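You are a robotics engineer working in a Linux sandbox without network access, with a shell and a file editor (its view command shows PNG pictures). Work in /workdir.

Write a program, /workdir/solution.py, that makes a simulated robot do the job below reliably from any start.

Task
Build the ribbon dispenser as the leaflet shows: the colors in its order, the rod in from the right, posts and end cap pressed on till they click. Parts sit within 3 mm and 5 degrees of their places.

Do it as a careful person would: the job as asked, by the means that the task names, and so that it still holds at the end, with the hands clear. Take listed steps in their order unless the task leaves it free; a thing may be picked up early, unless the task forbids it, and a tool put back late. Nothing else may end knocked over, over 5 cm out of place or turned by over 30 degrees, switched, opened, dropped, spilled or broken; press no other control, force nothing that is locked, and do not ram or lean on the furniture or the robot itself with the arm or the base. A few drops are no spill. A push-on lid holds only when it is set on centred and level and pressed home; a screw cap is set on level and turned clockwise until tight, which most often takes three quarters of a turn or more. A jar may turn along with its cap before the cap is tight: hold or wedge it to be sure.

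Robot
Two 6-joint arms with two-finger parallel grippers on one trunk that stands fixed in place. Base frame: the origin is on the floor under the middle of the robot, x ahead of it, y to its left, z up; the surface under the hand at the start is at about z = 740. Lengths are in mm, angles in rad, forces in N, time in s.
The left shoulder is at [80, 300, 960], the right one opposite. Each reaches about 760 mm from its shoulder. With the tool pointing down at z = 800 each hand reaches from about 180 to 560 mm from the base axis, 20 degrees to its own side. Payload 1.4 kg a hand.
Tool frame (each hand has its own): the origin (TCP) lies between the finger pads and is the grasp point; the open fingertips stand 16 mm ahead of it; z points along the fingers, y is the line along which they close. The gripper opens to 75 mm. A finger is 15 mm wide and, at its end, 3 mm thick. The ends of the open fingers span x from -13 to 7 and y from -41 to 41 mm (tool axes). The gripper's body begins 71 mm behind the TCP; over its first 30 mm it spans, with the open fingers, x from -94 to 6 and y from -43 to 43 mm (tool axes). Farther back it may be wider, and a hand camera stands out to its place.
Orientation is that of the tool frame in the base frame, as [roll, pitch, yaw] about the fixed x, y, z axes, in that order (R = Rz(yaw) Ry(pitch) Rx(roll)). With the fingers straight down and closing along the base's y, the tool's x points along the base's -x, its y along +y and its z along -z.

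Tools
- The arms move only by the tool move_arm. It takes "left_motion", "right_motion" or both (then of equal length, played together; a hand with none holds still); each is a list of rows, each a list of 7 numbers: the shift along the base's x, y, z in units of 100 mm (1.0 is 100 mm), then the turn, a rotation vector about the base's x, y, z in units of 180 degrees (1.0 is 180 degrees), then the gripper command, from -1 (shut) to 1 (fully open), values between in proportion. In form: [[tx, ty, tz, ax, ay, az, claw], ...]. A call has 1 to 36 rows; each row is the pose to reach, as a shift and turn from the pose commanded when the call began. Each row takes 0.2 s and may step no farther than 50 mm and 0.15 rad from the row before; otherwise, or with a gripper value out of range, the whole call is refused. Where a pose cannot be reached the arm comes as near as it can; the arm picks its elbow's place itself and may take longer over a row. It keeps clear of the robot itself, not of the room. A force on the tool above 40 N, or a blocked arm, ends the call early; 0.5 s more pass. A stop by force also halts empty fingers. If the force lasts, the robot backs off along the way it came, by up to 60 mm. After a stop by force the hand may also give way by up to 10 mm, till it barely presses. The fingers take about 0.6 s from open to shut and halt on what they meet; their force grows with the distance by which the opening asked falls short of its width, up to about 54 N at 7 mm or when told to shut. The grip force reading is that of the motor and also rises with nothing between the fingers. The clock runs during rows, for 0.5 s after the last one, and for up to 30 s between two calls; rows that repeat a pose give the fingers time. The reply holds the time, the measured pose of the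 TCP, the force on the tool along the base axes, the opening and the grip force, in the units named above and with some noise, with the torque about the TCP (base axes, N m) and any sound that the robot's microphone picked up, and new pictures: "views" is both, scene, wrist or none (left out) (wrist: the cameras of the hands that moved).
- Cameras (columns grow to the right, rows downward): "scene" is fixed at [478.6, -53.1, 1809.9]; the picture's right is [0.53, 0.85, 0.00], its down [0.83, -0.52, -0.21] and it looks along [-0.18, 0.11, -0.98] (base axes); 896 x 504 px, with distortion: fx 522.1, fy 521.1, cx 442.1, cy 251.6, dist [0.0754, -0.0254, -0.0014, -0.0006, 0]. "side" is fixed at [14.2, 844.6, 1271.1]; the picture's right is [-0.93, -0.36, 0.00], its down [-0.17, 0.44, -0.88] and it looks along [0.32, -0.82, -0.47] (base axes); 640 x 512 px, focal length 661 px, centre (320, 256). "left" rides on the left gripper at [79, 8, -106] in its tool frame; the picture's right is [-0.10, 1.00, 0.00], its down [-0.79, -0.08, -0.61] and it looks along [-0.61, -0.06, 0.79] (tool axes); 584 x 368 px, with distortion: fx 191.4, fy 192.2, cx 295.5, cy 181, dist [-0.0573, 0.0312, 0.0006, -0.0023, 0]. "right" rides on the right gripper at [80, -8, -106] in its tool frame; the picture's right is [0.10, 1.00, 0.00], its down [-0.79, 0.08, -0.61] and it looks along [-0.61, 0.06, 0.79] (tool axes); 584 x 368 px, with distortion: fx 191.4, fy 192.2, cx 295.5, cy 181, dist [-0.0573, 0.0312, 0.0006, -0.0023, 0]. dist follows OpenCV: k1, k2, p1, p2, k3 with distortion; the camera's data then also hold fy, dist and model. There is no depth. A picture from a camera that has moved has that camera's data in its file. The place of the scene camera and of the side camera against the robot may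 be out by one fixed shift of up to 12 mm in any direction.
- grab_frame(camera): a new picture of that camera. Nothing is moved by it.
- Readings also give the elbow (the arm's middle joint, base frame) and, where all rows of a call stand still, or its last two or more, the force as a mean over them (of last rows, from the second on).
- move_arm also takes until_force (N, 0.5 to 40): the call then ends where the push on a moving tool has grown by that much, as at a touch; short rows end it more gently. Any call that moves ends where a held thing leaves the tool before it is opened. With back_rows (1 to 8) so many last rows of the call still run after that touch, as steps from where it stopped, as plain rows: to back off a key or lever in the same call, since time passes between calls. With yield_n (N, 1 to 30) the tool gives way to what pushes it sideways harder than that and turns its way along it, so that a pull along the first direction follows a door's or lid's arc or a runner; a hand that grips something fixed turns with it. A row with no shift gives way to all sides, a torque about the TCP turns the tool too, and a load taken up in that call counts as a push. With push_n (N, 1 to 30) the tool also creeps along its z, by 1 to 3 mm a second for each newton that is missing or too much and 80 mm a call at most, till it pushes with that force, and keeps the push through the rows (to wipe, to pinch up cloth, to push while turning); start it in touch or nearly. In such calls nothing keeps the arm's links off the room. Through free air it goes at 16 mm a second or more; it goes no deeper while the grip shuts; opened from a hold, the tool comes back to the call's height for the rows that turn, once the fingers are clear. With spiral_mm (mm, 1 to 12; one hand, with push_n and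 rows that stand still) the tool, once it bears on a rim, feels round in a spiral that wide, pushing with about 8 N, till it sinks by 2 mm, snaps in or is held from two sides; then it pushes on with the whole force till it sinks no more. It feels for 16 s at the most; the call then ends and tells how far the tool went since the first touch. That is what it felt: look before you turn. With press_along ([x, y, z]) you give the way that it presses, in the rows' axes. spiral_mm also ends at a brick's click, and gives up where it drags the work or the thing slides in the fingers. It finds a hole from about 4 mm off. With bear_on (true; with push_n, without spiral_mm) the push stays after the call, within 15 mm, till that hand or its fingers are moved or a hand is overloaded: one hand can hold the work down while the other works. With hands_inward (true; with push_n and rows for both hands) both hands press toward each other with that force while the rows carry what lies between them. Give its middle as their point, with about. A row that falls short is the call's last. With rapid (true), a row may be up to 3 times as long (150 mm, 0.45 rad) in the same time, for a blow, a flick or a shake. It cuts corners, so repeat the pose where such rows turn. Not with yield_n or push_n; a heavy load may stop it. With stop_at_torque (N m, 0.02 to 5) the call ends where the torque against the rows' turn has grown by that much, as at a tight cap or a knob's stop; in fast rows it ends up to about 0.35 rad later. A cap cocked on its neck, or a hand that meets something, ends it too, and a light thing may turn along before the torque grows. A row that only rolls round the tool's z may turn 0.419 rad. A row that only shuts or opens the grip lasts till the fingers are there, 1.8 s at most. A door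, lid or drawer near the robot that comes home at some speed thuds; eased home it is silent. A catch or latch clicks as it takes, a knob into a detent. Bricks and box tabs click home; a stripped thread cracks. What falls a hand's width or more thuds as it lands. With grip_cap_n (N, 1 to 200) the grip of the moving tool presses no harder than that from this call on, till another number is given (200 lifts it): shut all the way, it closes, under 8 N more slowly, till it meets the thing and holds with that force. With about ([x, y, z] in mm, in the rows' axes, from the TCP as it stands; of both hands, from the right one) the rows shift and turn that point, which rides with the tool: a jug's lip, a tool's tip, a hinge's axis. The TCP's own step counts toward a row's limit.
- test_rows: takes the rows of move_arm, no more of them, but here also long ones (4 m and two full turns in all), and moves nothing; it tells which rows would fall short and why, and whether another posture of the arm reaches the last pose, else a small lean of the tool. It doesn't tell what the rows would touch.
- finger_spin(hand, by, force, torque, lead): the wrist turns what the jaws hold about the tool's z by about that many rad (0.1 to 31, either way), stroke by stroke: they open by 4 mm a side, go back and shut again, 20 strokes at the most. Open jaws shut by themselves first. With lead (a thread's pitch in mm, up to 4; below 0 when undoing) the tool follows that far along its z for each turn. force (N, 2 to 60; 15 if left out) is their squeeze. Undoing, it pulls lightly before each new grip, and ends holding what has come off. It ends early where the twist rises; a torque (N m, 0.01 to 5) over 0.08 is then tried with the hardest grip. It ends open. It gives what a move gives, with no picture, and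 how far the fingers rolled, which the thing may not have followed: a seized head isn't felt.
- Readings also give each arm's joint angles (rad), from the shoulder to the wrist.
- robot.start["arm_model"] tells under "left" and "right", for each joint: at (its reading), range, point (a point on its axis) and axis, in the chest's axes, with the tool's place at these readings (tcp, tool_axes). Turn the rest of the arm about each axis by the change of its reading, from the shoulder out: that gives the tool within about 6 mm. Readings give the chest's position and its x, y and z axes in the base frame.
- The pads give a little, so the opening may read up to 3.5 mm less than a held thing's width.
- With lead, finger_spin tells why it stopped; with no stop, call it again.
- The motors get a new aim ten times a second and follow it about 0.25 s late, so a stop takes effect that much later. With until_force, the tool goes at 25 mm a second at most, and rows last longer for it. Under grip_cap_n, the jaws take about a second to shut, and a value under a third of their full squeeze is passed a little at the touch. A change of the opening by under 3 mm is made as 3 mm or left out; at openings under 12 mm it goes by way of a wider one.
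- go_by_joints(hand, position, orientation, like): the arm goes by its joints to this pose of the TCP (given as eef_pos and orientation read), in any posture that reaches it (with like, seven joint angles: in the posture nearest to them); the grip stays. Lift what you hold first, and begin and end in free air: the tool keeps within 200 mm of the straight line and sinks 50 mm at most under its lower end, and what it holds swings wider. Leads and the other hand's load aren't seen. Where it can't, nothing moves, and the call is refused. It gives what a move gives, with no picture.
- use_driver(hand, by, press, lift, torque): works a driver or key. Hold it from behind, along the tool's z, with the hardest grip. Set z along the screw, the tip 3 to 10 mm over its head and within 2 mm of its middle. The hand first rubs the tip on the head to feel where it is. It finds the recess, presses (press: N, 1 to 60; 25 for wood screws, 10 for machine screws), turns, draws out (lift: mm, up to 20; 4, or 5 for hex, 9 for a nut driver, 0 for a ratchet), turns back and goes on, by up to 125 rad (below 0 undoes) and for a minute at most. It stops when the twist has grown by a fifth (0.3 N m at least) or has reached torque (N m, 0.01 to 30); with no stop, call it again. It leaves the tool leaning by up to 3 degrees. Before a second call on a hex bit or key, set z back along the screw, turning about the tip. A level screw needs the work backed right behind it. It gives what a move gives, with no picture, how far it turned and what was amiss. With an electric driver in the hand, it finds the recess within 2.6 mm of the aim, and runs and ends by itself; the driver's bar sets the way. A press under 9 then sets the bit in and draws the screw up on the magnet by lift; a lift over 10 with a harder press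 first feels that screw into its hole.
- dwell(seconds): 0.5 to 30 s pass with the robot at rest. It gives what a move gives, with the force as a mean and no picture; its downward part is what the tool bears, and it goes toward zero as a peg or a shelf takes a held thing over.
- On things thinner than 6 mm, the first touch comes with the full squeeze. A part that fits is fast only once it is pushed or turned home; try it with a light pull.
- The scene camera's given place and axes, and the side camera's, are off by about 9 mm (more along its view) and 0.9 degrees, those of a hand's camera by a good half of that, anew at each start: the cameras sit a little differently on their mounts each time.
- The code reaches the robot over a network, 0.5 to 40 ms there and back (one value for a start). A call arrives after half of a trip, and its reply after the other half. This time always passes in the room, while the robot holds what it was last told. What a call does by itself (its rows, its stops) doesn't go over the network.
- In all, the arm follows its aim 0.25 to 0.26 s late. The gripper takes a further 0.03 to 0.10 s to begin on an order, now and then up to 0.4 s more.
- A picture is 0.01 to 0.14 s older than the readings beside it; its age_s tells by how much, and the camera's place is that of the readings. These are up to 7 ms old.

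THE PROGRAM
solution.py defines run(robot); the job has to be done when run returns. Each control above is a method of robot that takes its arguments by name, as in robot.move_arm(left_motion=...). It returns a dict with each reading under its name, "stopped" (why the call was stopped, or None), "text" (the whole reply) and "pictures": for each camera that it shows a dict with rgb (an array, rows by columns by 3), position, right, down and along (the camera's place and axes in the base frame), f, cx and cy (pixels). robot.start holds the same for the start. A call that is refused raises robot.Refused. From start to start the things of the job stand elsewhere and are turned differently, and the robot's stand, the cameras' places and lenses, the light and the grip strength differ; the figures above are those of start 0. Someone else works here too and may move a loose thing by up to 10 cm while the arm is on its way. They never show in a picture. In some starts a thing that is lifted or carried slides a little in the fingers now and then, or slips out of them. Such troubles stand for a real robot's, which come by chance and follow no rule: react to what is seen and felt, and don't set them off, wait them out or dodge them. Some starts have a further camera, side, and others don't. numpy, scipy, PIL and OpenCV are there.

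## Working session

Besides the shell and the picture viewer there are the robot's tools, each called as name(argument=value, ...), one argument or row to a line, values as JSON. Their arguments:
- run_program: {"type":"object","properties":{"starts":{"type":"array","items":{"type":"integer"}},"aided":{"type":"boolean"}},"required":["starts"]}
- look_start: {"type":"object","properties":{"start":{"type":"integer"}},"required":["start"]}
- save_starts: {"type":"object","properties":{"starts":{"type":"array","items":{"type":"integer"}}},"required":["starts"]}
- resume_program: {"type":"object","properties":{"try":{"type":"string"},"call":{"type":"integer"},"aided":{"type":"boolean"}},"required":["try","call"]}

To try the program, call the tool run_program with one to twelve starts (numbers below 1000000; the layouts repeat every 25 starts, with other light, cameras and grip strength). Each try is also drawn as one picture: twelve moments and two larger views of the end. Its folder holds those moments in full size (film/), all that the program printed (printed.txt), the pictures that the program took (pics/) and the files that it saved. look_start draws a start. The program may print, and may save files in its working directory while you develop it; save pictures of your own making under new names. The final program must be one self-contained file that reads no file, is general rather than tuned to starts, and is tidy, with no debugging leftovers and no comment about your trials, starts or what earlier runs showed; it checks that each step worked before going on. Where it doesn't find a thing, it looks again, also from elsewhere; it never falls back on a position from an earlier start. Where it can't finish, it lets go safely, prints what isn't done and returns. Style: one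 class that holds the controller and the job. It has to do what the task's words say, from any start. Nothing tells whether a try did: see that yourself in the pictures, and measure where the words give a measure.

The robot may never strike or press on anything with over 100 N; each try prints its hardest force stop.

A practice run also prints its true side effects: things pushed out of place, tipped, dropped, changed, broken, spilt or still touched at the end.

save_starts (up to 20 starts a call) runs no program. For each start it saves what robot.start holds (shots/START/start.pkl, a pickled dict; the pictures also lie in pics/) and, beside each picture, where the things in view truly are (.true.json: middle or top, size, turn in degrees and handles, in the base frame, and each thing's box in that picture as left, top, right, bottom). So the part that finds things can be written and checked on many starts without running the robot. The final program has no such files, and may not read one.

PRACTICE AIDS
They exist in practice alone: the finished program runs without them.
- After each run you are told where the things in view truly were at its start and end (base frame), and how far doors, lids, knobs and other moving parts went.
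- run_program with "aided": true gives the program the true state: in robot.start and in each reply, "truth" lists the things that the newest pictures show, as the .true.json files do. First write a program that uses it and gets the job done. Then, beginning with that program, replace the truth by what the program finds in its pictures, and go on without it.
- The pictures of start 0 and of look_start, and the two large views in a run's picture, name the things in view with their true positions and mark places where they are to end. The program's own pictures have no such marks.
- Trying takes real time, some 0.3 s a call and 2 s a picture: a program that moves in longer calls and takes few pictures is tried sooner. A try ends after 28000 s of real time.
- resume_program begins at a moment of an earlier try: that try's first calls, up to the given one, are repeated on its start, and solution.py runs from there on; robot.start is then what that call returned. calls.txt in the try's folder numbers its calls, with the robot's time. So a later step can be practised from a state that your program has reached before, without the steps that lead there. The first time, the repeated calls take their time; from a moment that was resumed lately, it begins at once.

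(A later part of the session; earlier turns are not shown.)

```bash
cd /workdir && cat src/c_wparts.py src/d_belief.py
```

```text
# ---------------------------------------------------------------- the parts

def turned(axis, degrees):
    return frame(R=rot(axis * degrees * DEG))


def grips(point, across, width, depths, angles=range(0, 360, 10), demerit=0.0, way=-EZ):
    """Ways to hold a part between pads that close along `across`: the tool's frame, the width held and a demerit.

    `point` lies that deep between the fingers, which come along `way` and turn about `across` by the angles.
    """
    down = frame(point, np.c_[np.cross(across, way), across, way])
    return [(down @ turned(EY, angle) @ frame((0, 0, -depth)), width, demerit + 0.25 * k)
            for k, depth in enumerate(depths) for angle in angles]


class Part(Body):
    """A loose thing: how it can lie, which turns leave it looking the same, and how it can be held.

    Let go at up to `rock` degrees from a stance, it falls into that stance.
    One that is `stray` has fallen and may lie anyhow, such as in one of its `leans`. The turns in `mimics` change its look but little.
    """

    def __init__(self, name, solids, stances=(np.eye(4),), axis=None, flips=(), holds=(), rock=0, glare=0.0, leans=(), mimics=()):
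        super().__init__(name, solids)
        self.axis, self.glare, self.lost, self.sure, self.stray = axis, glare, True, False, False
        self.doubted, self.refuted, self.mimics = np.zeros(3), [], mimics
        self.level = len(stances) == 1 and axis is None
        points = np.concatenate([np.linspace(*edge, 2 + int(np.linalg.norm(edge[1] - edge[0]) / 8)) for s in solids for edge in s.ends])
        self.points = points[np.unique(np.round(points / 3), axis=0, return_index=True)[1]]
        self.plate = np.ptp(points[:, 0]) < 0.2 * np.ptp(points[:, 1:], axis=0).min()
        self.stances, self.leans = ([self.grounded(M) for M in frames] for frames in (stances, leans))
        self.steady = [M for M in self.stances if (size := np.ptp(apply(M, points), axis=0))[2] < 3 * size.min()]
        self.flips = [np.eye(4)] + [turned(flip, 180) for flip in flips]
        spins = [np.eye(4)] if axis is None else [turned(axis, angle) for angle in range(0, 360, 10)]
        self.turns = np.array([flip @ spin for flip in self.flips for spin in spins])
        self.grips, self.widths, self.demerits = (np.array([hold[k] for hold in holds]) for k in range(3))
        if holds:
            apart = np.arccos(np.clip(self.grips[:, :3, 2] @ self.grips[:, :3, 2].T, -1, 1)) / DEG
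            alike = (self.demerits[:, None] == self.demerits) & (apart < rock + 1)
            self.askew = np.where(alike, 0.6 * (apart / 10) ** 2, np.inf)

    def grounded(self, M):
        """A frame, shifted up or down until the part's lowest point is at height zero."""
        return shifted(M, -EZ * min(apply(M, solid.points)[:, 2].min() for solid in self.solids))

    def bearings(self, stance):
        """The turns about the vertical that make a difference to a stance."""
        up = stance[2, :3]
        if self.axis is not None and abs(up @ self.axis) > 0.99:
            return np.zeros(1)
        return np.arange(0, 180 if any(up @ flip[:3, :3] @ up > 0.99 for flip in self.flips[1:]) else 360, 30) * DEG

    def nearest(self, goal, M):
        """Of the frames in which the part looks as in `goal`, the one that is nearest to M."""
        options = [goal @ flip for flip in self.flips]
        if self.axis is not None:
            options = [frame(G[:3, 3], turn_onto(M[:3, :3] @ self.axis, G[:3, :3] @ self.axis) @ M[:3, :3]) for G in options]
        return max(options, key=lambda G: np.sum(G[:3, :3] * M[:3, :3]))

    def play(self, shift, turn, pivot=None):
        """The motions of so many mm and degrees in the frame `pivot`, or in the room's axes; a round part has no roll."""
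        motions = adjoint(inv(self.pose) @ (frame(self.place) if pivot is None else pivot)) * sigma(shift, turn)
        if self.axis is not None:
            motions[3:] -= np.outer(self.axis, self.axis @ motions[3:])
        return motions


UPRIGHT, SLANTS = np.eye(4), range(-60, 61, 10)


def base():
    """The base is held with a fingertip in each of two slots."""
    return Part("base", base_shape(), holds=[hold for x in BAY_X for across in (EX, -EX) for hold in
                                             grips((x, SLOT_Y, BASE_TOP - 3), across, 35, [12], range(-30, 41, 10))])


def divider():
    holds = grips((0, 0, 11), EX, 6, [10], SLANTS) + grips((0, 0, 6), EY, 70, [11, 13.5, 14.8], demerit=2)
    for side in (-1, 1):
        holds += grips((0, 18 * side, 11), EX, 6, [10], range(-30, 31, 15), 1.5)
        holds += grips((0, 0, 0), side * EZ, 62, [11, 13.5, 14.8], SLANTS, 2.1, EX)
        for offset in (-19, 19):
            holds += grips((0, offset, 0), side * EZ, 62, [13.5, 14.8], range(-45, 46, 15), 2.7, EX)
        holds += grips((0, 0, -18), EY, 70, [13.5, 14.8], range(-45, 46, 15), 2.8, side * EX)
    for way in (EY, -EY, EZ, -EZ):
        holds += grips(way * (10 - np.array(DIVIDER_HALF)), EX, 6, [10], SLANTS, 3, way)
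    spins = [turned(EX, spin) for spin in range(0, 360, 90)]
    leans = [turned(EY, slope) @ spin for slope in (25, 60) for spin in spins]
    return Part("divider", divider_shape(), [UPRIGHT, turned(EY, 90)], None, [EZ], holds, leans=leans, mimics=spins[1:])


def spool(colour):
    return Part(colour + " spool", spool_shape(colour), [UPRIGHT, turned(EY, 90)], EX, [EZ],
                grips((0, 0, 21), EX, 30, [10.5], SLANTS) + grips((0, 0, 0), EY, 56, [7, 11], demerit=2)
                + grips((0, 0, 26), EX, 30, [14], range(-30, 31, 10), 12), 10, leans=[turned(EY, 25), turned(EY, 60)])


def rod():
    return Part("rod", rod_shape(), [turned(EY, -2.4)], EX, (), [hold for across in (EY, -EY) for hold in grips(
        (99, 0, 0), across, 22, [9, 11, 12.5], SLANTS) + grips((25, 0, 0), across, 6, [10, 12], SLANTS, 1)], glare=0.75)


def cap():
    return Part("end cap", cap_shape(), [UPRIGHT, turned(EY, 90), turned(EY, -90)], EX, (),
                grips((0, 0, 0), EY, 22, [8, 10, 11.5, 13]) + grips((0, 0, 0), EX, 22, [10], [0], 2) + grips((0, 0, 0), -EX, 22, [10], [0], 2),
                20, 0.5, mimics=[turned(EY, 180)])


def post():
    holds = grips((0, 0, -5), EY, 16, [8, 10, 12])
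    for side in (-1, 1):
        holds += grips((0, 0, -11), EY, 16, [11.5], range(-40, 41, 10), 1.2, side * EX) + grips((0, 0, 1), EY, 16, [11.5], range(-40, 41, 10), 1.3, side * EX)
        holds += grips((0, 0, 0), side * EZ, 30, [9, 11], [0], 2, EX)
    return Part("post", post_shape(), [UPRIGHT, turned(EY, 90)], EZ, (), holds, 20, 0.3, mimics=[turned(EY, 180)])


def bar():
    holds = grips((0, 0, 0), EY, 18, [8, 11, 13], SLANTS) + grips((30, 0, 0), EY, 18, [11, 13], SLANTS, 1.5)
    return Part("bar", bar_shape(), [UPRIGHT, turned(EX, 90)], None, [EX, EY, EZ], holds + grips((0, 0, 0), EZ, 9, [11], SLANTS, 2.1, EY))


class Seat:
    """Where a part belongs, in the base's axes, and by how many mm and degrees it can `rattle` there.

    It goes in along `way`, `lift` mm higher than it rests, and enters a hole at each of the `gates`, so many mm from home.
    It is let go `drop` mm from home, or pressed on if it `clicks`.
    """

    def __init__(self, name, parts, place, rattle, way, gates, lift=0.0, drop=0.0, clicks=False, arms=("left", "right")):
        self.name, self.parts, self.local, self.rattle, self.way, self.gates = name, parts, frame(place), rattle, way, gates
        self.lift, self.drop, self.clicks, self.arms = lift, drop, clicks, arms
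        self.search, self.halt, self.probe = (0.75, 4, 9 if clicks else 7) if way[2] else (1.3, 7, 7 if clicks else 11)
        self.part, self.clicked, self.presses = None, False, 0

    def holds(self):
        return bool(self.part or self.clicked)

    def before(self, left, aside=0, twist=0):
        """The part's frame on its way in, `left` mm from home."""
        return shifted(self.local @ frame(R=rot(twist * self.way)), aside + self.lift * EZ - left * self.way)


# ---------------------------------------------------------------- where things are

FEW_EDGES = 5


class Arm(Body):
    """A hand. Its frame follows from the motors' readings and the arm's faults, which the pictures tell.

    The faults: six joint offsets, six joint sags per N m, the mount's shift and turn, and a rest in the tool's axes.
    """

    USUAL = np.r_[np.array([0, 5, -1, 8, 0, 0, 0, 0.7, 0.4, 8.7, 15, 0]) / 1000, 0, 0, 0, 0, -0.0142, 0, np.zeros(6)]
    REST = sigma(0.42, 0.09)
    SPREAD = np.r_[np.array([6, 9, 9, 48, 22, 28, 0.01, 0.5, 0.8, 3, 3, 0.01]) / 1000, sigma(1.3, (0.15, 0.25, 0.03)), REST]
    BACKLASH = np.array([2.1, 0.3, 0.1, 0.5, 0.5, 0.6]) / 1000

    def __init__(self, name, side):
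        super().__init__(name, palm_shape())
        self.side, self.shoulder = side, frame((60.0, 300.0 * side, 960.0))
        self.fingers = [Body("finger", finger_shape(s), parent=self) for s in (-1, 1)]
        self.camera = Body(name, parent=self)
        self.faults, self.slack = self.USUAL.copy(), np.zeros(6)
        self.q = joints(side, frame((430.0, 320.0 * side, 850.0), TOOL_DOWN))
        middle, points, axes = chain(side, self.q)
        self.levers = np.cross(axes, middle[:3, 3] - points).T
        self.faults[12:15] = middle[:3, 3] - self.tool(self.q)[:3, 3]
        self.local = self.tool(self.q)
        self.usual, self.spread = self.faults.copy(), self.prior()
        self.width, self.opening, self.views = 75.0, 75.0, 0
        self.held, self.seat, self.grasp, self.mishaps = None, None, 0.0, 0
        self.command, self.heading, self.astray = self.q, np.zeros(6), False
        self.aim, self.load = self.q, np.zeros(6)
        self.droop, self.friction = np.zeros(6), np.array([3, 10, 5, 3, 4, 5]) / 1000

    def prior(self):
        """The faults' covariance: together they leave the TCP nearly right in the middle of the work space."""
        tie = np.eye(24)
        tie[12:15] -= (adjoint(frame(-self.place)) @ self.twists())[:3]
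        tie[12:15, 12:15], tie[12:15, 18:] = np.eye(3), 0
        return tie @ np.diag(self.SPREAD ** 2) @ tie.T

    def oddness(self):
        """How unlikely the faults are that the arm is thought to have; about 20 is to be expected."""
        return (self.faults - self.usual) @ np.linalg.solve(self.spread, self.faults - self.usual)

    def bend(self, q):
        """By how much the joints truly differ from the readings q."""
        return self.faults[:6] + self.faults[6:12] * gravity_torques(self.side, q) - self.BACKLASH * self.slack

    def mount(self):
        return self.shoulder @ nudge(self.faults[12:18]) @ inv(self.shoulder)

    def shortfall(self, q):
        """The readings make up for the joints' offsets by a shift that fades as the arm stretches. Gives what is lost of it."""
        shift, fold = -self.levers @ self.faults[:6], q[..., 2] - ELBOW_STRAIGHT
        swing, lean = q[..., 0], q[..., 1] + fold / 2
        outward = np.sin(lean) * (np.cos(swing) * shift[0] + np.sin(swing) * shift[1]) + np.cos(lean) * shift[2]
        return 1.25 * np.clip(1 - 22 * fold / (np.abs(outward) + 1e-6), 0, 1)[..., None] * shift

    def tool(self, q):
        return shifted(self.mount() @ chain(self.side, q + self.bend(q))[0] @ nudge(self.faults[18:]), -self.shortfall(q))

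    def unsagged(self, frames, rounds):
        """The joint readings for one tool frame or an array of them, apart from the joints' sag."""
        frames, lost = inv(self.mount()) @ frames @ inv(nudge(self.faults[18:])), 0
        for _ in range(rounds):
            q = joints(self.side, shifted(frames, lost)) - self.faults[:6]
            lost = self.shortfall(q)
            if not lost.any():
                break
        return q

    def readings_for(self, M):
        """The joint readings at which the tool truly is at M, or as near to it as the limits allow."""
        q = self.unsagged(M, 7)
        return np.clip(q + self.faults[:6] - self.bend(q), JOINT_LOW + (0, 0, 0.4, 0, 0, 0), JOINT_HIGH)

    def room(self, frames):
        """For an array of tool frames: the angle left to the nearest limit. Below 0 a frame is out of reach."""
        q = self.unsagged(frames, 3)
        return np.minimum(np.minimum(q - JOINT_LOW, JOINT_HIGH - q).min(-1), (q[..., 2] - ELBOW_STRAIGHT - 0.35) / 2)

    def twists(self):
        _, points, axes = chain(self.side, self.q + self.bend(self.q))
        turns = adjoint(self.mount()) @ np.vstack([np.cross(points, axes).T, axes.T])
        return np.hstack([turns, turns * gravity_torques(self.side, self.q), adjoint(self.shoulder), adjoint(self.local)])

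    def correct(self, d):
        self.faults += d
        self.local = self.tool(self.q)

    def yielding(self, q, wrench):
        """By how much the command has to lead the joints q for the TCP to give a force (N) and a torque (N m)."""
        M, points, axes = chain(self.side, q)
        torques = np.cross(axes, M[:3, 3] - points) @ wrench[:3] / 1000 + axes @ wrench[3:]
        return torques * (1 / JOINT_STIFFNESS + self.faults[6:12])

    def balls(self, q):
        """The arm at readings q as balls: rows of x, y, z and radius."""
        M, points, axes = chain(self.side, q)
        links = np.concatenate([np.linspace(a, b, 5) for a, b in zip(points[1:4], points[2:5])] + [[points[4] + 55 * axes[4]]])
        return np.r_[np.c_[links, np.full(len(links), 48.0)], np.c_[apply(M, HAND_BALLS[:, :3]), HAND_BALLS[:, 3]]]

    def set_width(self, width):
        self.width = width
        for finger, s in zip(self.fingers, (-1, 1)):
            finger.local = frame((0, s * width / 2, 0))


class Belief:
    """An extended Kalman filter over the frames of bodies, fed by the edges that pictures show."""

    def __init__(self):
        self.cov, self.bodies = np.zeros((0, 0)), []
        self.random = np.random.default_rng(0)

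    def add(self, body, cov):
        n = len(self.cov)
        body.state = slice(n, n + len(cov))
        self.cov = np.pad(self.cov, (0, len(cov)))
        self.cov[n:, n:] = cov
        self.bodies.append(body)

    def put(self, body, pose, parent=None):
        """Forget where the body was: it is now just at `pose`, and rides on `parent`."""
        if body.state is None:
            self.add(body, np.zeros((6, 6)))
        body.parent, body.local = parent, pose if parent is None else inv(parent.pose) @ pose
        self.cov[body.state], self.cov[:, body.state] = 0, 0

    def forget(self, arm):
        """Start afresh on an arm's faults and its camera's mount."""
        arm.correct(arm.usual - arm.faults)
        self.cov[arm.state], self.cov[:, arm.state] = 0, 0
        self.cov[arm.state, arm.state], arm.views = arm.spread, 0
        self.loosen(arm.camera, sigma((4.5, 4.5, 8), 0.4))

    def loosen(self, body, spread):
        """Add to the doubt about a body's frame: six standard deviations, or a matrix whose columns are such motions."""
        spread = np.diag(spread) if spread.ndim == 1 else spread
        self.cov[body.state, body.state][-6:, -6:] += spread @ spread.T

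    def copy(self):
        return self.cov.copy(), [(b, b.parent, b.local, b.faults.copy() if isinstance(b, Arm) else None) for b in self.bodies]

    def restore(self, copy):
        self.cov = copy[0].copy()
        for body, body.parent, body.local, faults in copy[1]:
            if faults is not None:
                body.faults = faults.copy()

    def moved(self, arm, q):
        """An arm has new readings; the part of its error that no fault explains is partly a new one."""
        keep = np.exp(-np.abs(q - arm.q).sum() / 0.6)
        rest = slice(arm.state.stop - 6, arm.state.stop)
        self.cov[rest] *= keep
        self.cov[:, rest] *= keep
        self.loosen(arm, arm.REST * np.sqrt(1 - keep ** 2) * (1 + np.linalg.norm(arm.shortfall(q)) / 3))
        arm.faults[18:] *= keep
        arm.slack = np.clip(arm.slack + (q - arm.q) / 0.003, -1, 1)
        arm.q = q
        arm.local = arm.tool(q)

    def motion(self, body, against):
        """How the unknowns move a body against another, in the body's axes."""
        T = np.zeros((6, len(self.cov)))
        for sign, end in ((1, body), (-1, against)):
            for link in end.line():
                if link.state is not None:
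                    T[:, link.state] += sign * link.twists()
        return adjoint(inv(body.pose)) @ T

    def doubt(self, body, against):
        H = self.motion(body, against)
        return np.sqrt(np.diag(H @ self.cov @ H.T))

    def fuse(self, body, camera, local):
        """Take in that a body's frame in a camera's is `local`, unless that is too unlikely. Gives whether it was taken in."""
        before, total = self.copy(), np.zeros(len(self.cov))
        for _ in range(3):
            H = self.motion(body, camera)
            miss, S = gap(body.pose, camera.pose @ local) + H @ total, H @ self.cov @ H.T + np.diag(sigma(1.5, 0.4) ** 2)
            gain = self.cov @ H.T @ np.linalg.inv(S)
            total += self.correct(gain @ miss - total)
        if likely := miss @ np.linalg.solve(S, miss) < 25:
            self.cov -= gain @ S @ gain.T
        else:
            self.restore(before)
        return likely

    def correct(self, step):
        for body in self.bodies:
            body.correct(step[body.state])
        return step

    def see(self, picture, bodies, scene, least=0.5, limit=30.0):
        """Fit bodies to a picture, within `limit` pixels. Gives the share of their edges that was found, and how many show.

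        A fit with a share below `least` is taken back.
        """
        before, total = None, np.zeros(len(self.cov))
        for _ in range(5):
            edges = Edges(picture, bodies, scene)
            if edges.trust.sum() < FEW_EDGES:
                share = 0.0
                break
            before = before or self.copy()
            J, H, noise = self.linearise(edges, bodies)
            S, mean = H @ self.cov @ H.T + noise, -H @ total
            reach = min(2 + 2.5 * np.sqrt(np.percentile(np.sum(J @ S * J, 1), 80)), limit)
            edges.search(reach)
            z, info, pull, share = self.best_fit(edges, J, S, mean, reach)
            gain = self.cov @ H.T @ np.linalg.inv(np.eye(len(S)) + info @ S)
            total += self.correct(gain @ (pull - info @ mean) - total)
            shift = np.sqrt(np.mean((J @ z) ** 2))
            if shift < 0.7 and reach < 8:
                break
            limit = min(3 + shift / 3, 7.0, limit)
        if share >= least:
            self.cov -= gain @ info @ (H @ self.cov)
            self.cov = (self.cov + self.cov.T) / 2
        elif before:
            self.restore(before)
        return share, edges.trust.sum()

    def confirm(self, picture, part, scene, slack, least=0.5):
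        """As `see`, for a part that may have shifted by `slack` since it was last seen; that takes a share above `least`."""
        before = self.copy()
        near = self.see(picture, [part], scene)
        if near[0] > 0.8 or near[1] < FEW_EDGES:
            return near
        after = self.copy()
        self.restore(before)
        self.loosen(part, slack)
        far = self.see(picture, [part], scene)
        if far[0] > max(0.4 + 0.6 * near[0], least):
            return far
        self.restore(after)
        return near

    def linearise(self, edges, bodies):
        """Per body seven numbers: its motion against the camera, and how much fatter than its shape it looks.

        J takes them to the edge points' moves, H takes the unknowns to them, and `noise` is what this view adds.
        The rims of a plate that is seen edge-on tell nothing of its motion in its own plane.
        """
        camera, J, H, noise = edges.picture.camera, np.zeros((len(edges.point), 7 * len(bodies))), [], []
        for k, body in enumerate(bodies):
            own, M = edges.body == k, inv(camera.pose) @ body.pose
            point, normal = edges.point[own], edges.normal[own]
            seen = apply(M, point)
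            slope = np.stack([np.sum((edges.picture.pixels(seen + 0.01 * M[:3, i]) - edges.pixel[own]) * normal, 1) / 0.01
                              for i in range(3)], 1)
            if body.plate:
                slope[np.abs(unit(slope)[:, 0]) > 0.97, 1:] = 0
            J[own, 7 * k:7 * k + 7] = np.c_[slope, np.cross(point, slope), edges.outward[own]]
            H += [self.motion(body, camera), np.zeros((1, len(self.cov)))]
            blur, size = 0.08 + 0.15 * np.linalg.norm(M[:3, 3]) / edges.picture.focal[0] + body.glare, max(s.radius for s in body.solids)
            depth = np.r_[inv(M)[:3, 3] * body.glare / size, np.zeros(4)]
            noise.append(np.diag([blur] * 3 + [blur / size] * 3 + [0.25]) ** 2 + np.outer(depth, depth))
        return J, np.vstack(H), block_diag(*noise)

    def best_fit(self, edges, J, S, mean, reach):
        """The likeliest motion z of the bodies, with the information that the edges give and the share of them found."""
        firm, weight = np.linalg.inv(S), edges.trust
        begins, first = [np.zeros(len(S))], reach / 2
        if reach > 7:
            first = max(reach / 5, 1.5)
            draws = self.random.standard_normal((400, len(S))) @ np.linalg.cholesky(S).T
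            few = self.random.permutation(len(J))[:120]
            miss = (edges.offset[few] - (draws @ J[few].T)[..., None]) / first
            merit = (edges.worth[few] * np.exp(-0.5 * miss ** 2)).max(2) @ weight[few]
            begins += list(draws[np.argsort(-merit)[:8]])
        fits = []
        for z in begins:
            for width in np.geomspace(first, 0.8, 7):
                offset, suit = edges.match(J @ z, width)
                firmness = weight * suit / (0.75 * width) ** 2
                info, pull = J.T @ (J * firmness[:, None]), J.T @ (firmness * offset)
                z = np.linalg.solve(info + firm, pull + firm @ mean)
            found = edges.match(J @ z, 1.0)[1] @ weight
            fits.append((found - 0.25 * (z - mean) @ firm @ (z - mean), z, info, pull, found / weight.sum()))
        return max(fits, key=lambda fit: fit[0])[1:]
```

```bash
cd /workdir && cat src/d_ground.py && sed -n 1,330p src/e_control.py
```

```text
# ---------------------------------------------------------------- room for the hands

TIGHT, FAIR, WIDE = 0, 1, 2


@functools.cache
def hand_points(width, opening):
    """Points on all that a hand sweeps as it closes from `opening` to `width`, and which of them are fingertip."""
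    profile, points = np.array(FINGER[::-1]), []
    for z in (15.5, 12, 8, 4, 0, -5, -11, -18, -25, -32, -39, -45, -56, -70):
        x0, x1, inner, outer = (np.interp(z, profile[:, 0], column) for column in profile.T[1:])
        pitch = 5 if z > -12 else 12
        points += [grid(spaced(x0, x1, pitch), side * spaced(width / 2 + inner, opening / 2 + outer, pitch + 2), [z]) for side in (-1, 1)]
    points += [grid(spaced(-94, 6, 14), spaced(-48, 48, 14), [-62]), grid((-94, 6), spaced(-48, 48, 14), (-80, -100)),
               grid((-76, -44, -12), (-32, 0, 32), (-130, -160, -190)), grid((77, 97), (-18, 0, 18), (-127, -107)),
               grid(spaced(0, 70, 12), (-8, 8), [-112])]
    points = np.concatenate(points)
    return points, points[:, 2] > -12


class Ground:
    """The height of everything as seen from above, on a grid of 1 mm, widened by several margins and, last, narrowed.

    A wall stands on the right, at y = `wall`. The tool frames in `shunned` have led to mishaps.
    """

    CORNER, SIZE, WIDENED = np.array([-100, -850]), (1150, 1700), (0, 2, 6, 14)
    # Per kind of margin, for the rest of a hand and for its fingertips: the map to use and the height to keep above it.
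    MAP = np.array([(2, 1), (3, 2), (3, 3)])
    ABOVE = np.array([(4.0, 1.0), (10.0, 2.0), (16.0, 16.0)])

    def __init__(self, bodies, wall, shunned):
        self.wall, self.shunned = wall, shunned
        height = np.full(self.SIZE, TABLE, np.float32)
        for P in sorted((apply(body.pose, solid.points) for body in bodies for solid in body.solids), key=lambda P: P[:, 2].max()):
            hull = cv2.convexHull(np.round(8 * (P[:, :2] - self.CORNER)[:, ::-1]).astype(np.int32))
            cv2.fillConvexPoly(height, hull, float(P[:, 2].max()), shift=3)
        self.maps = np.stack([cv2.dilate(height, np.ones((2 * r + 1,) * 2)) for r in self.WIDENED] + [cv2.erode(height, np.ones((5, 5)))])

    def under(self, frames, points, maps):
        """For points that ride on each of some frames: their heights, and the ground's."""
        P = apply_all(frames, points)
        i, j = (np.clip(P[..., k] - self.CORNER[k] + 0.5, 0, self.SIZE[k] - 1).astype(np.int32) for k in (0, 1))
        return P[..., 2], self.maps[maps, i, j]

    def clearance(self, frames, points, tips, margin):
        """How far each frame could sink with that margin kept."""
        own, ground = self.under(frames, points, self.MAP[margin, tips.astype(int)])
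        return (own - ground - self.ABOVE[margin, tips.astype(int)]).min(1)

    def costs(self, arm, frames, width, opening, push=None, steep=1.5):
        """How awkward it is to come down to each of the tool frames, and to push that way; infinite where it cannot be done."""
        cost = np.full(len(frames), np.inf)
        clear = np.minimum(frames[:, 1, 3] + 40, frames[:, 1, 3] - frames[:, 1, :3] @ TOOL_FROM_WRIST) > self.wall + 160
        which = np.flatnonzero(clear & (frames[:, 2, 2] < -0.45) & (np.abs(frames[:, 2, 1]) < 0.55))
        room = np.minimum(arm.room(frames[which]), arm.room(shifted(frames[which], 45 * EZ)) + 0.03)
        which, room = which[room > 0.05], room[room > 0.05]
        if len(which):
            M, hand = frames[which], hand_points(width, opening)
            strain = steep * (np.arccos(np.minimum(-M[:, 2, 2], 1)) / (45 * DEG)) ** 2
            if push is not None:
                strain = (np.linalg.norm(np.cross(M[:, :3, :3] @ TOOL_FROM_WRIST, push), axis=1) / (45 if push[2] else 90)) ** 2
            strain += sum(2 * np.exp(-np.sum(((M - bad) / (0.7, 0.7, 0.7, 30)) ** 2, (1, 2))) for bad in self.shunned)
            strain += 4 * np.maximum(0.5 + M[:, 2, :3] @ unit(-arm.camera.local[:3, 3]), 0)
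            tight = self.clearance(M, *hand, TIGHT)
            squeeze = np.clip(-self.clearance(M, *hand, FAIR) / 4, 0, 1) + np.clip(1 - tight / 1.5, 0, 1)
            cost[which] = np.where(tight > 0, 0.12 / room + strain + 5 * M[:, 2, 1] ** 2 + squeeze, np.inf)
        return cost

    def holds(self, arm, part, poses, spare, push=None):
        """Per grip: the least cost of holding a part at all of the poses with `spare` mm of opening, and the turn that gives it."""
        cost = np.zeros((len(part.turns), len(part.grips)))
        for width in np.unique(part.widths):
            group = part.widths == width
            tools = (part.turns[:, None] @ part.grips[group]).reshape(-1, 4, 4)
            for pose in poses:
                cost[:, group] += self.costs(arm, pose @ tools, width, min(width + spare, 75), push).reshape(len(part.turns), -1) / len(poses)
        return cost.min(0), cost.argmin(0)

    def landing(self, part, way):
        """The frame in which a part, about as it is, first touches the ground as it comes along a direction."""
        M = part.pose
        for stance in part.stances:
            up = M[:3, :3].T @ EZ
            ups = part.turns[:, :3, :3] @ stance[2, :3]
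            if part.axis is not None:
                ups = np.array([(u @ part.axis) * part.axis + np.linalg.norm(np.cross(u, part.axis)) * unit(up - (up @ part.axis) * part.axis)
                                for u in ups])
            if np.max(ups @ up) > np.cos(9 * DEG):
                M = frame(M[:3, 3], turn_onto(M[:3, :3] @ ups[np.argmax(ups @ up)], EZ) @ M[:3, :3])
        frames = np.array([shifted(M, t * way) for t in np.arange(-25, 40, 0.25)])
        own, ground = self.under(frames, part.points, -1)
        return frames[np.argmax((own - ground).min(1) < 0.2)]

    def bears(self, part):
        """Whether a part could rest where it is believed to be, with its middle among the points that are borne."""
        own, ground = self.under(part.pose[None], part.points, 2)
        borne = apply(part.pose, part.points)[own[0] - ground[0] < 8, :2]
        return len(borne) > 0 and cv2.pointPolygonTest(hull(borne), tuple(part.place[:2]), True) > -6

    def rests(self, part, frames):
        """Those of a part's frames at floor level in which it can be left on the table or a board, clear of other things; raised onto it."""
        low, high = (self.under(frames, part.points, k)[1] for k in (0, 3))
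        level = (high.max(1) - low.min(1) < 1) & (low.min(1) < TABLE + BOARD_TOP + 2)
        return shifted(frames[level], low[level].max(1)[:, None] * EZ)

    def space(self, spots):
        """How far the spots are from anything that stands on the table."""
        distance = cv2.distanceTransform((self.maps[0] < TABLE + 2).astype(np.uint8), cv2.DIST_L2, 5)
        return distance[tuple((spots - self.CORNER).astype(int).T)]


# ---------------------------------------------------------------- the controller and the job

class Halt(Exception):
    """Something did not go as planned."""


class Builder:
    """Moves the arms, keeps track of the parts and builds the dispenser."""

    PASS_SPARE, PICK_SPARE, FREE_SPARE = 22, 16, 9

    def __init__(self, robot):
        self.robot, self.belief, self.random = robot, Belief(), np.random.default_rng(0)
        self.left, self.right = self.arms = Arm("left", 1), Arm("right", -1)
        for arm in self.arms:
            self.belief.add(arm, arm.spread)
        self.hands = [body for arm in self.arms for body in [arm] + arm.fingers]
        self.read(robot.start)
        self.cameras = {name: Body(name) for name in ("scene", "side") if name in robot.start["pictures"]}
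        for name, camera in self.cameras.items():
            self.belief.put(camera, Picture(robot.start["pictures"][name]).pose)
            self.belief.loosen(camera, sigma((9, 9, 13), 0.7))
        for arm in self.arms:
            mount = inv(chain(arm.side, arm.q)[0]) @ Picture(robot.start["pictures"][arm.name]).pose
            self.belief.put(arm.camera, arm.pose @ mount, arm)
            self.belief.forget(arm)
        self.trunk, self.leaflet = Body("trunk", trunk_shape()), Body("leaflet", leaflet_shape())
        self.leaflet.lost, self.order, self.edge, self.wall = True, None, None, -540.0
        self.base = base()
        self.spool_board, self.rod_board = Part("spool board", spool_board_shape()), Part("rod board", rod_board_shape())
        self.dividers, self.spools = [divider() for _ in RACK_X], {colour: spool(colour) for colour in RIBBONS}
        self.rod, self.cap, self.bar, self.posts = rod(), cap(), bar(), [post(), post()]
        self.parts = [self.base, self.spool_board, self.rod_board, self.bar, self.rod, *self.dividers, *self.spools.values(),
                      self.cap, *self.posts]
        for part in self.parts:
            self.belief.put(part, flat((400, 0, TABLE), 0))
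        self.seats, self.shunned, self.credible, self.confused = [], [], 65.0, False

    # ------------------------------------------------------------ moving

    def other(self, arm):
        return self.left if arm is self.right else self.right

    def call(self, control, **arguments):
        try:
            self.read(getattr(self.robot, control)(**arguments))
        except self.robot.Refused as refusal:
            self.reply = self.reply | {"stopped": f"{control} was refused: {refusal}"}

    def read(self, reply):
        self.reply = reply
        click = any(line.startswith("heard") and ("snap" in line or "click" in line) for line in reply.get("text", "").splitlines())
        for arm in self.arms:
            turn = Rotation.from_euler("xyz", reply[arm.name + "_orientation"]).as_matrix()
            self.belief.moved(arm, joints(arm.side, frame(reply[arm.name + "_eef_pos"], turn)))
            arm.set_width(reply[arm.name + "_grip_width"])
            if click and arm.seat:
                arm.seat.clicked = True

    def play(self, aims):
        """Command lists of joint angles, one list for each moving arm."""
        paths = {arm: [arm.command] + list(path) for arm, path in aims.items()}
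        rows = {arm: [] for arm in aims}
        for k in range(len(next(iter(aims.values())))):
            moves = [gap(chain(arm.side, path[k])[0], chain(arm.side, path[k + 1])[0]) for arm, path in paths.items()]
            cuts = int(max(1, *(np.ceil(max(np.linalg.norm(d[:3]) / 42, np.linalg.norm(d[3:]) / 0.13)) for d in moves)))
            for arm, path in paths.items():
                rows[arm] += list(np.linspace(path[k], path[k + 1], cuts + 1)[1:])
        for first in range(0, len(rows[arm]), 36):
            motions = {}
            for arm in aims:
                begin, motion = chain(arm.side, arm.command)[0], []
                for arm.command in rows[arm][first:first + 36]:
                    M = chain(arm.side, arm.command)[0]
                    turn = rotvec(M[:3, :3] @ begin[:3, :3].T)
                    motion.append(np.r_[(M - begin)[:3, 3] / 100, turn / np.pi, arm.opening / 37.5 - 1].tolist())
                motions[arm.name + "_motion"] = motion
            self.call("move_arm", views="none", **motions)
            if self.reply["stopped"] or "out of reach" in self.reply["text"]:
                for arm in aims:
                    arm.command, arm.astray = arm.q, True
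                raise Halt(self.reply["stopped"] or "a pose was out of reach")
            if any(map(self.emptied, self.arms)):
                raise Halt("a part has slipped out of the fingers")

    def emptied(self, arm):
        return arm.held and arm.width < 0.6 * arm.grasp

    def lead(self, arm, path):
        """Commands that take the readings along a path of joint angles, against the joints' friction and the arm's load."""
        last, aims = arm.q, []
        for arm.aim in path:
            arm.heading = np.clip(arm.heading + (arm.aim - last) / 0.002, -1, 1)
            aims.append(arm.aim + arm.droop + arm.friction * arm.heading + arm.yielding(arm.aim, arm.load))
            last = arm.aim
        return aims

    def follow(self, arm, path, free=True):
        """Go along a path of joint angles. In free air, learn from how far each joint rests behind its aim."""
        self.play({arm: self.lead(arm, path + path[-1:])})
        if free:
            behind = np.clip(path[-1] - arm.q, -0.015, 0.015)
            arm.droop += 0.25 * behind
            arm.friction = np.clip(arm.friction + 0.1 * behind * arm.heading, 0.001, 0.02)

    def line(self, arm, M, pace, begin=None):
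        """The joint angles along the tool's straight way to frame M, `pace` mm apart."""
        begin = arm.pose if begin is None else begin
        shift, turn = M[:3, 3] - begin[:3, 3], rotvec(M[:3, :3] @ begin[:3, :3].T)
        count = int(max(1, np.ceil(np.linalg.norm(shift) / pace), np.ceil(np.linalg.norm(turn) / 0.1)))
        return [arm.readings_for(frame(begin[:3, 3] + t * shift, rot(t * turn) @ begin[:3, :3])) for t in np.arange(1, count + 1) / count]

    def glide(self, arm, M, pace=12.0, free=True):
        self.follow(arm, self.line(arm, M, pace), free)

    def home_in(self, arm, M, within, lowest=-np.inf):
        """Correct a small miss of frame M until it is `within` bounds along the room's axes, and not lower than `lowest`."""
        for tries in range(4):
            miss = arm.place - M[:3, 3]
            if np.all(np.abs(miss) < within) and miss[2] > lowest:
                return True
            if tries == 3 or np.linalg.norm(miss) > 5:
                return False
            self.glide(arm, shifted(M, -0.3 * tries * miss), 4, False)

    def relax(self, *arms):
        """Stop pressing on whatever the hands touch."""
        for arm in arms:
            arm.aim, arm.heading, arm.load = arm.q, np.zeros(6), np.zeros(6)
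        self.play({arm: np.linspace(arm.command, arm.q + arm.droop, 4)[1:] for arm in arms})

    def push(self, forces):
        """Let hands, each where it was last sent, push with the given forces."""
        aims = {}
        for arm, force in forces.items():
            change = arm.yielding(arm.aim, np.r_[force, 0, 0, 0] - arm.load)
            arm.load, aims[arm] = np.r_[force, 0, 0, 0], [arm.command + t * change for t in (0.25, 0.5, 0.75, 1, 1)]
        self.play(aims)

    def jump(self, arm, q):
        """Go to joint angles by the robot's own way, after which the command is known exactly."""
        M = chain(arm.side, q)[0]
        turn = Rotation.from_matrix(M[:3, :3]).as_euler("xyz")
        self.call("go_by_joints", hand=arm.name, position=M[:3, 3].tolist(), orientation=turn.tolist())
        if self.reply["stopped"]:
            arm.command, arm.astray = arm.q, True
            raise Halt(self.reply["stopped"])
        arm.command, arm.astray = q, False

    def grip(self, arm, opening):
        arm.opening = float(np.clip(opening, 0, 75))
        self.play({arm: [arm.command] * 2})

    def ground(self, *without):
        """The ground that the hands keep clear of; a fallen part that is not yet located may be anywhere near its last place."""
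        doubts = [Body("doubt", [box((-110, 110), (-110, 110), (0, 75), "unknown")], flat((*part.place[:2], TABLE), 0))
                  for part in self.parts if part.stray and not part.sure and part not in without]
        return Ground([body for body in self.things() if body not in without and body.parent not in self.arms] + doubts, self.wall, self.shunned)

    def headroom(self, arm, frames, ground):
        """How far the hand and what it holds are above a safe height, at each of some tool frames."""
        points = hand_points(round(min(arm.width, arm.opening)), round(max(arm.width, arm.opening)))[0]
        if arm.held:
            points = np.r_[points, apply(arm.held.local, arm.held.points)]
        return ground.clearance(np.array(frames), points, np.zeros(len(points), bool), WIDE)

    def above(self, arm, M, ground):
        return shifted(M, EZ * max(0, -self.headroom(arm, [M], ground)[0]))

    def distance(self, arm, path, others=None):
        """The least distance between an arm along a path and the other arm, as it stands or along `others`."""
        other = self.other(arm)
        own = np.concatenate([arm.balls(q) for q in path])
        rest = np.concatenate([other.balls(q) for q in others or [other.q]])
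        return np.min(np.linalg.norm(own[:, None, :3] - rest[:, :3], axis=2) - own[:, 3:] - rest[:, 3])

    def route(self, arm, M, ground):
        """The joint angles on the way up, across and down to a safe height over frame M."""
        hover = self.above(arm, M, ground)
        ends = [self.above(arm, arm.pose, ground), hover]
        for _ in range(12):
            a, b = (arm.readings_for(end) for end in ends)
            lack = -self.headroom(arm, [arm.tool(q) for q in np.linspace(a, b, 2 + int(np.abs(b - a).max() / 0.06))], ground).min()
            if lack < 3:
                break
            level = min(end[2, 3] for end in ends) + lack
            ends = [shifted(end, EZ * max(0, level - end[2, 3])) for end in ends]
        steps = int(np.ceil(max(np.abs(b - a).max() / 0.12, np.abs(b - a)[:3].max() / 0.075)))
        return self.line(arm, ends[0], 25) + list(np.linspace(a, b, steps + 1)[1:]) + self.line(arm, hover, 20, ends[1])

    def travel(self, arm, M, opening=None):
        """Go to a safe height over frame M. The other arm makes way if it has to."""
        if opening is not None:
            self.rise(arm)
            arm.opening = float(min(opening, 75))
        path = self.route(arm, M, self.ground())
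        if self.distance(arm, path + [arm.readings_for(M)]) < 30 and not self.other(arm).held:
            self.park(self.other(arm))
        self.follow(arm, path)

    def rise(self, arm):
        M = self.above(arm, arm.pose, self.ground())
        if M[2, 3] > arm.place[2] + 5:
            self.glide(arm, M, 9, False)

    def parking(self, arm):
        swing, radius = (55 * DEG, 250) if arm is self.left else (-30 * DEG, 205)
        return frame(arm.shoulder[:3, 3] + rot(EZ * swing) @ (radius, 0, 10), hand_axes(swing))

    def park(self, arm):
        M = self.parking(arm)
        if np.linalg.norm(arm.place - M[:3, 3]) > 30:
            ground = self.ground()
            back = shifted(self.above(arm, arm.pose, ground), (0, 30 * arm.side, 40))
            path = self.line(arm, self.above(arm, arm.pose, ground), 25) + [arm.readings_for(back)]
            self.follow(arm, path + list(np.linspace(path[-1], arm.readings_for(M), 8)[1:]))

    # ------------------------------------------------------------ looking

    def things(self):
        return [body for body in [self.trunk, self.leaflet] + self.parts if not any(link.lost for link in body.line())]

    def on_bench(self, points, margin=0):
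        """Which points are over the bench, with a margin to the boards' near corner."""
        return (points[..., 0] > self.edge + margin) & (np.abs(points[..., 1] - self.wall - BENCH_HALF) < BENCH_HALF - 100 - margin)

    def scene(self, picture, *also):
        """All that is known to be in the room of a picture; `also` counts as known, with what rides on it."""
        things = self.things()
        things += [part for part in self.parts if part not in things and (part in also or part.parent in also and not part.lost)]
        return things + picture.hands

    def shoot(self, camera):
        picture = Picture(self.robot.grab_frame(camera=camera.name)["pictures"][camera.name], camera, self.hands)
        arm = camera.parent
        if arm and arm.views < 6 and not arm.held:
            arm.views += 1
            self.belief.see(picture, arm.fingers, self.scene(picture))
        return picture

    def merit(self, picture, part, share, count):
        """How much of a picture speaks for a part where it is believed to be, given the share of its edges that was found."""
        return count * (2 * share - 1) + colour_gain(picture, part, [body for body in self.scene(picture) if body is not part])

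    def suppose(self, pictures, part, M, ground):
        """Try a guess at a part's frame against some pictures, and give its merit. With only one, the part has to lie on the ground."""
        group = [part] + [body for body in self.parts if body.parent is part and not body.lost]

        def fit(M, shift, turn, pictures, limit):
            self.belief.put(part, M)
            self.belief.loosen(part, part.play(shift, turn))
            return [self.belief.see(picture, group, self.scene(picture, part), limit=limit if picture is pictures[0] else 5 * limit)
                    for picture in pictures]

        spread = ((6, 6, 0.1), (0.03, 0.03, 4), pictures[:1], 8.0) if part.level else ((4, 4, 2), 10 if part.stray else (3, 3, 12), pictures[:1], 4.5)
        if fit(M, *spread)[0][0] < 0.5:
            return 0.0
        if part.level:
            fits = fit(flat((*part.place[:2], TABLE), yaw_of(part.pose)), (40, 40, 0.1), (0.03, 0.03, 5), pictures, 4.5)
        elif len(pictures) == 1:
            fits = fit(ground.landing(part, unit(part.place - pictures[0].camera.place)), (15, 15, 0.5), (1.5, 1.5, 8), pictures, 4.5)
        else:
            fit(part.pose, 12, 12, pictures, 6.0)
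            fits = fit(part.pose, 2, 3, pictures, 4.5)
        perched = part.lost and not part.stray and apply(part.pose, part.points)[:, 2].min() > TABLE + 2 * BOARD_TOP
        afloat = part.stray and not (self.on_bench(part.place, -60) and ground.bears(part))
        if perched or afloat or max(share for share, _ in fits) < 0.55:
            return 0.0
        return sum(self.merit(picture, part, *found) for picture, found in zip(pictures, fits))

    def find(self, pictures, part, beat=4.0, within=np.inf):
        """Search pictures for a part, `within` so many mm of where it was, with more than a given merit. Gives whether it was found."""
        taken = part.refuted + [body.place for body in self.things() if body.name == part.name and body is not part]
        was, ground, before, best, pose = part.pose, self.ground(part, self.leaflet), self.belief.copy(), None, None

        def trials():
            for k, picture in enumerate(pictures):
                frames = guesses(picture, part, [body for body in self.scene(picture) if part not in body.line()])
                frames = [M for M in frames if np.linalg.norm((M - was)[:2, 3]) < within][:80 if part.stray else 40]
                yield from ((k, M) for M in [was][:len(pictures) - 1] + frames)
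            if best and part.stray:
                yield from itertools.product(range(len(pictures)), [pose @ turn for turn in part.mimics])

        for k, M in trials():
            merit = self.suppose(pictures[k:] + pictures[:k], part, M, ground)
            if merit > beat and all(np.linalg.norm(part.place - place) > 12 for place in taken):
                beat, best, pose, camera = merit, self.belief.copy(), part.pose, pictures[k].camera
                seen = inv(camera.pose) @ pose
            self.belief.restore(before)
        if best:
            if not part.level or part.lost or not self.belief.fuse(part, camera, seen):
                self.confused |= part.sure and part in (self.spool_board, self.rod_board)
                self.belief.restore(best)
            part.lost, part.sure = False, len(pictures) > 1 or not part.stray and np.linalg.norm(part.place - camera.place) < 370
        return best is not None

    def check(self, picture, part):
        """Whether a picture bears out where a part is. One that fails is unsure, and lost if it fails again.

        Gloss can hide edges from one side, so a part is trusted once it was borne out from elsewhere, or found to sit in its seat.
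        """
        scene = self.scene(picture)
        if part.parent in self.arms:
            if part is not self.rod or picture.camera.parent is not part.parent:
                for size in (1, 3):
                    slack = part.play((4, 0.3 / size, 4), (0.5 / size, 8, 0.5 / size), part.parent.pose) * size
                    if self.belief.confirm(picture, part, scene, slack, 0.7)[0] >= 0.5:
                        break
            return True
        share, count = self.belief.confirm(picture, part, scene, self.slack(part))
        if part.sure and (share >= 0.42 or count < 3 * FEW_EDGES) or self.seated(part):
            return True
        if part.sure and not part.level:
            part.sure, part.doubted = np.linalg.norm(part.place - part.doubted) < 3, part.place
            return part.sure
        merit = self.merit(picture, part, share, count)
        fits = share >= 0.5 and (merit > 0 or part.parent is self.base)
        part.stray |= not fits and not part.level
        if self.find([picture], part, (1.12 if part.level else 1.3) * max(merit, 0) + 4, 30 if fits and not part.level else np.inf):
            return part.sure
        part.lost = not fits and count > 3 * FEW_EDGES and not part.sure
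        part.sure = fits or part.sure and share >= 0.25
        return part.sure

    def seated(self, part):
        return any(part is seat.part for seat in self.seats)

    def study(self, picture, focus=()):
```

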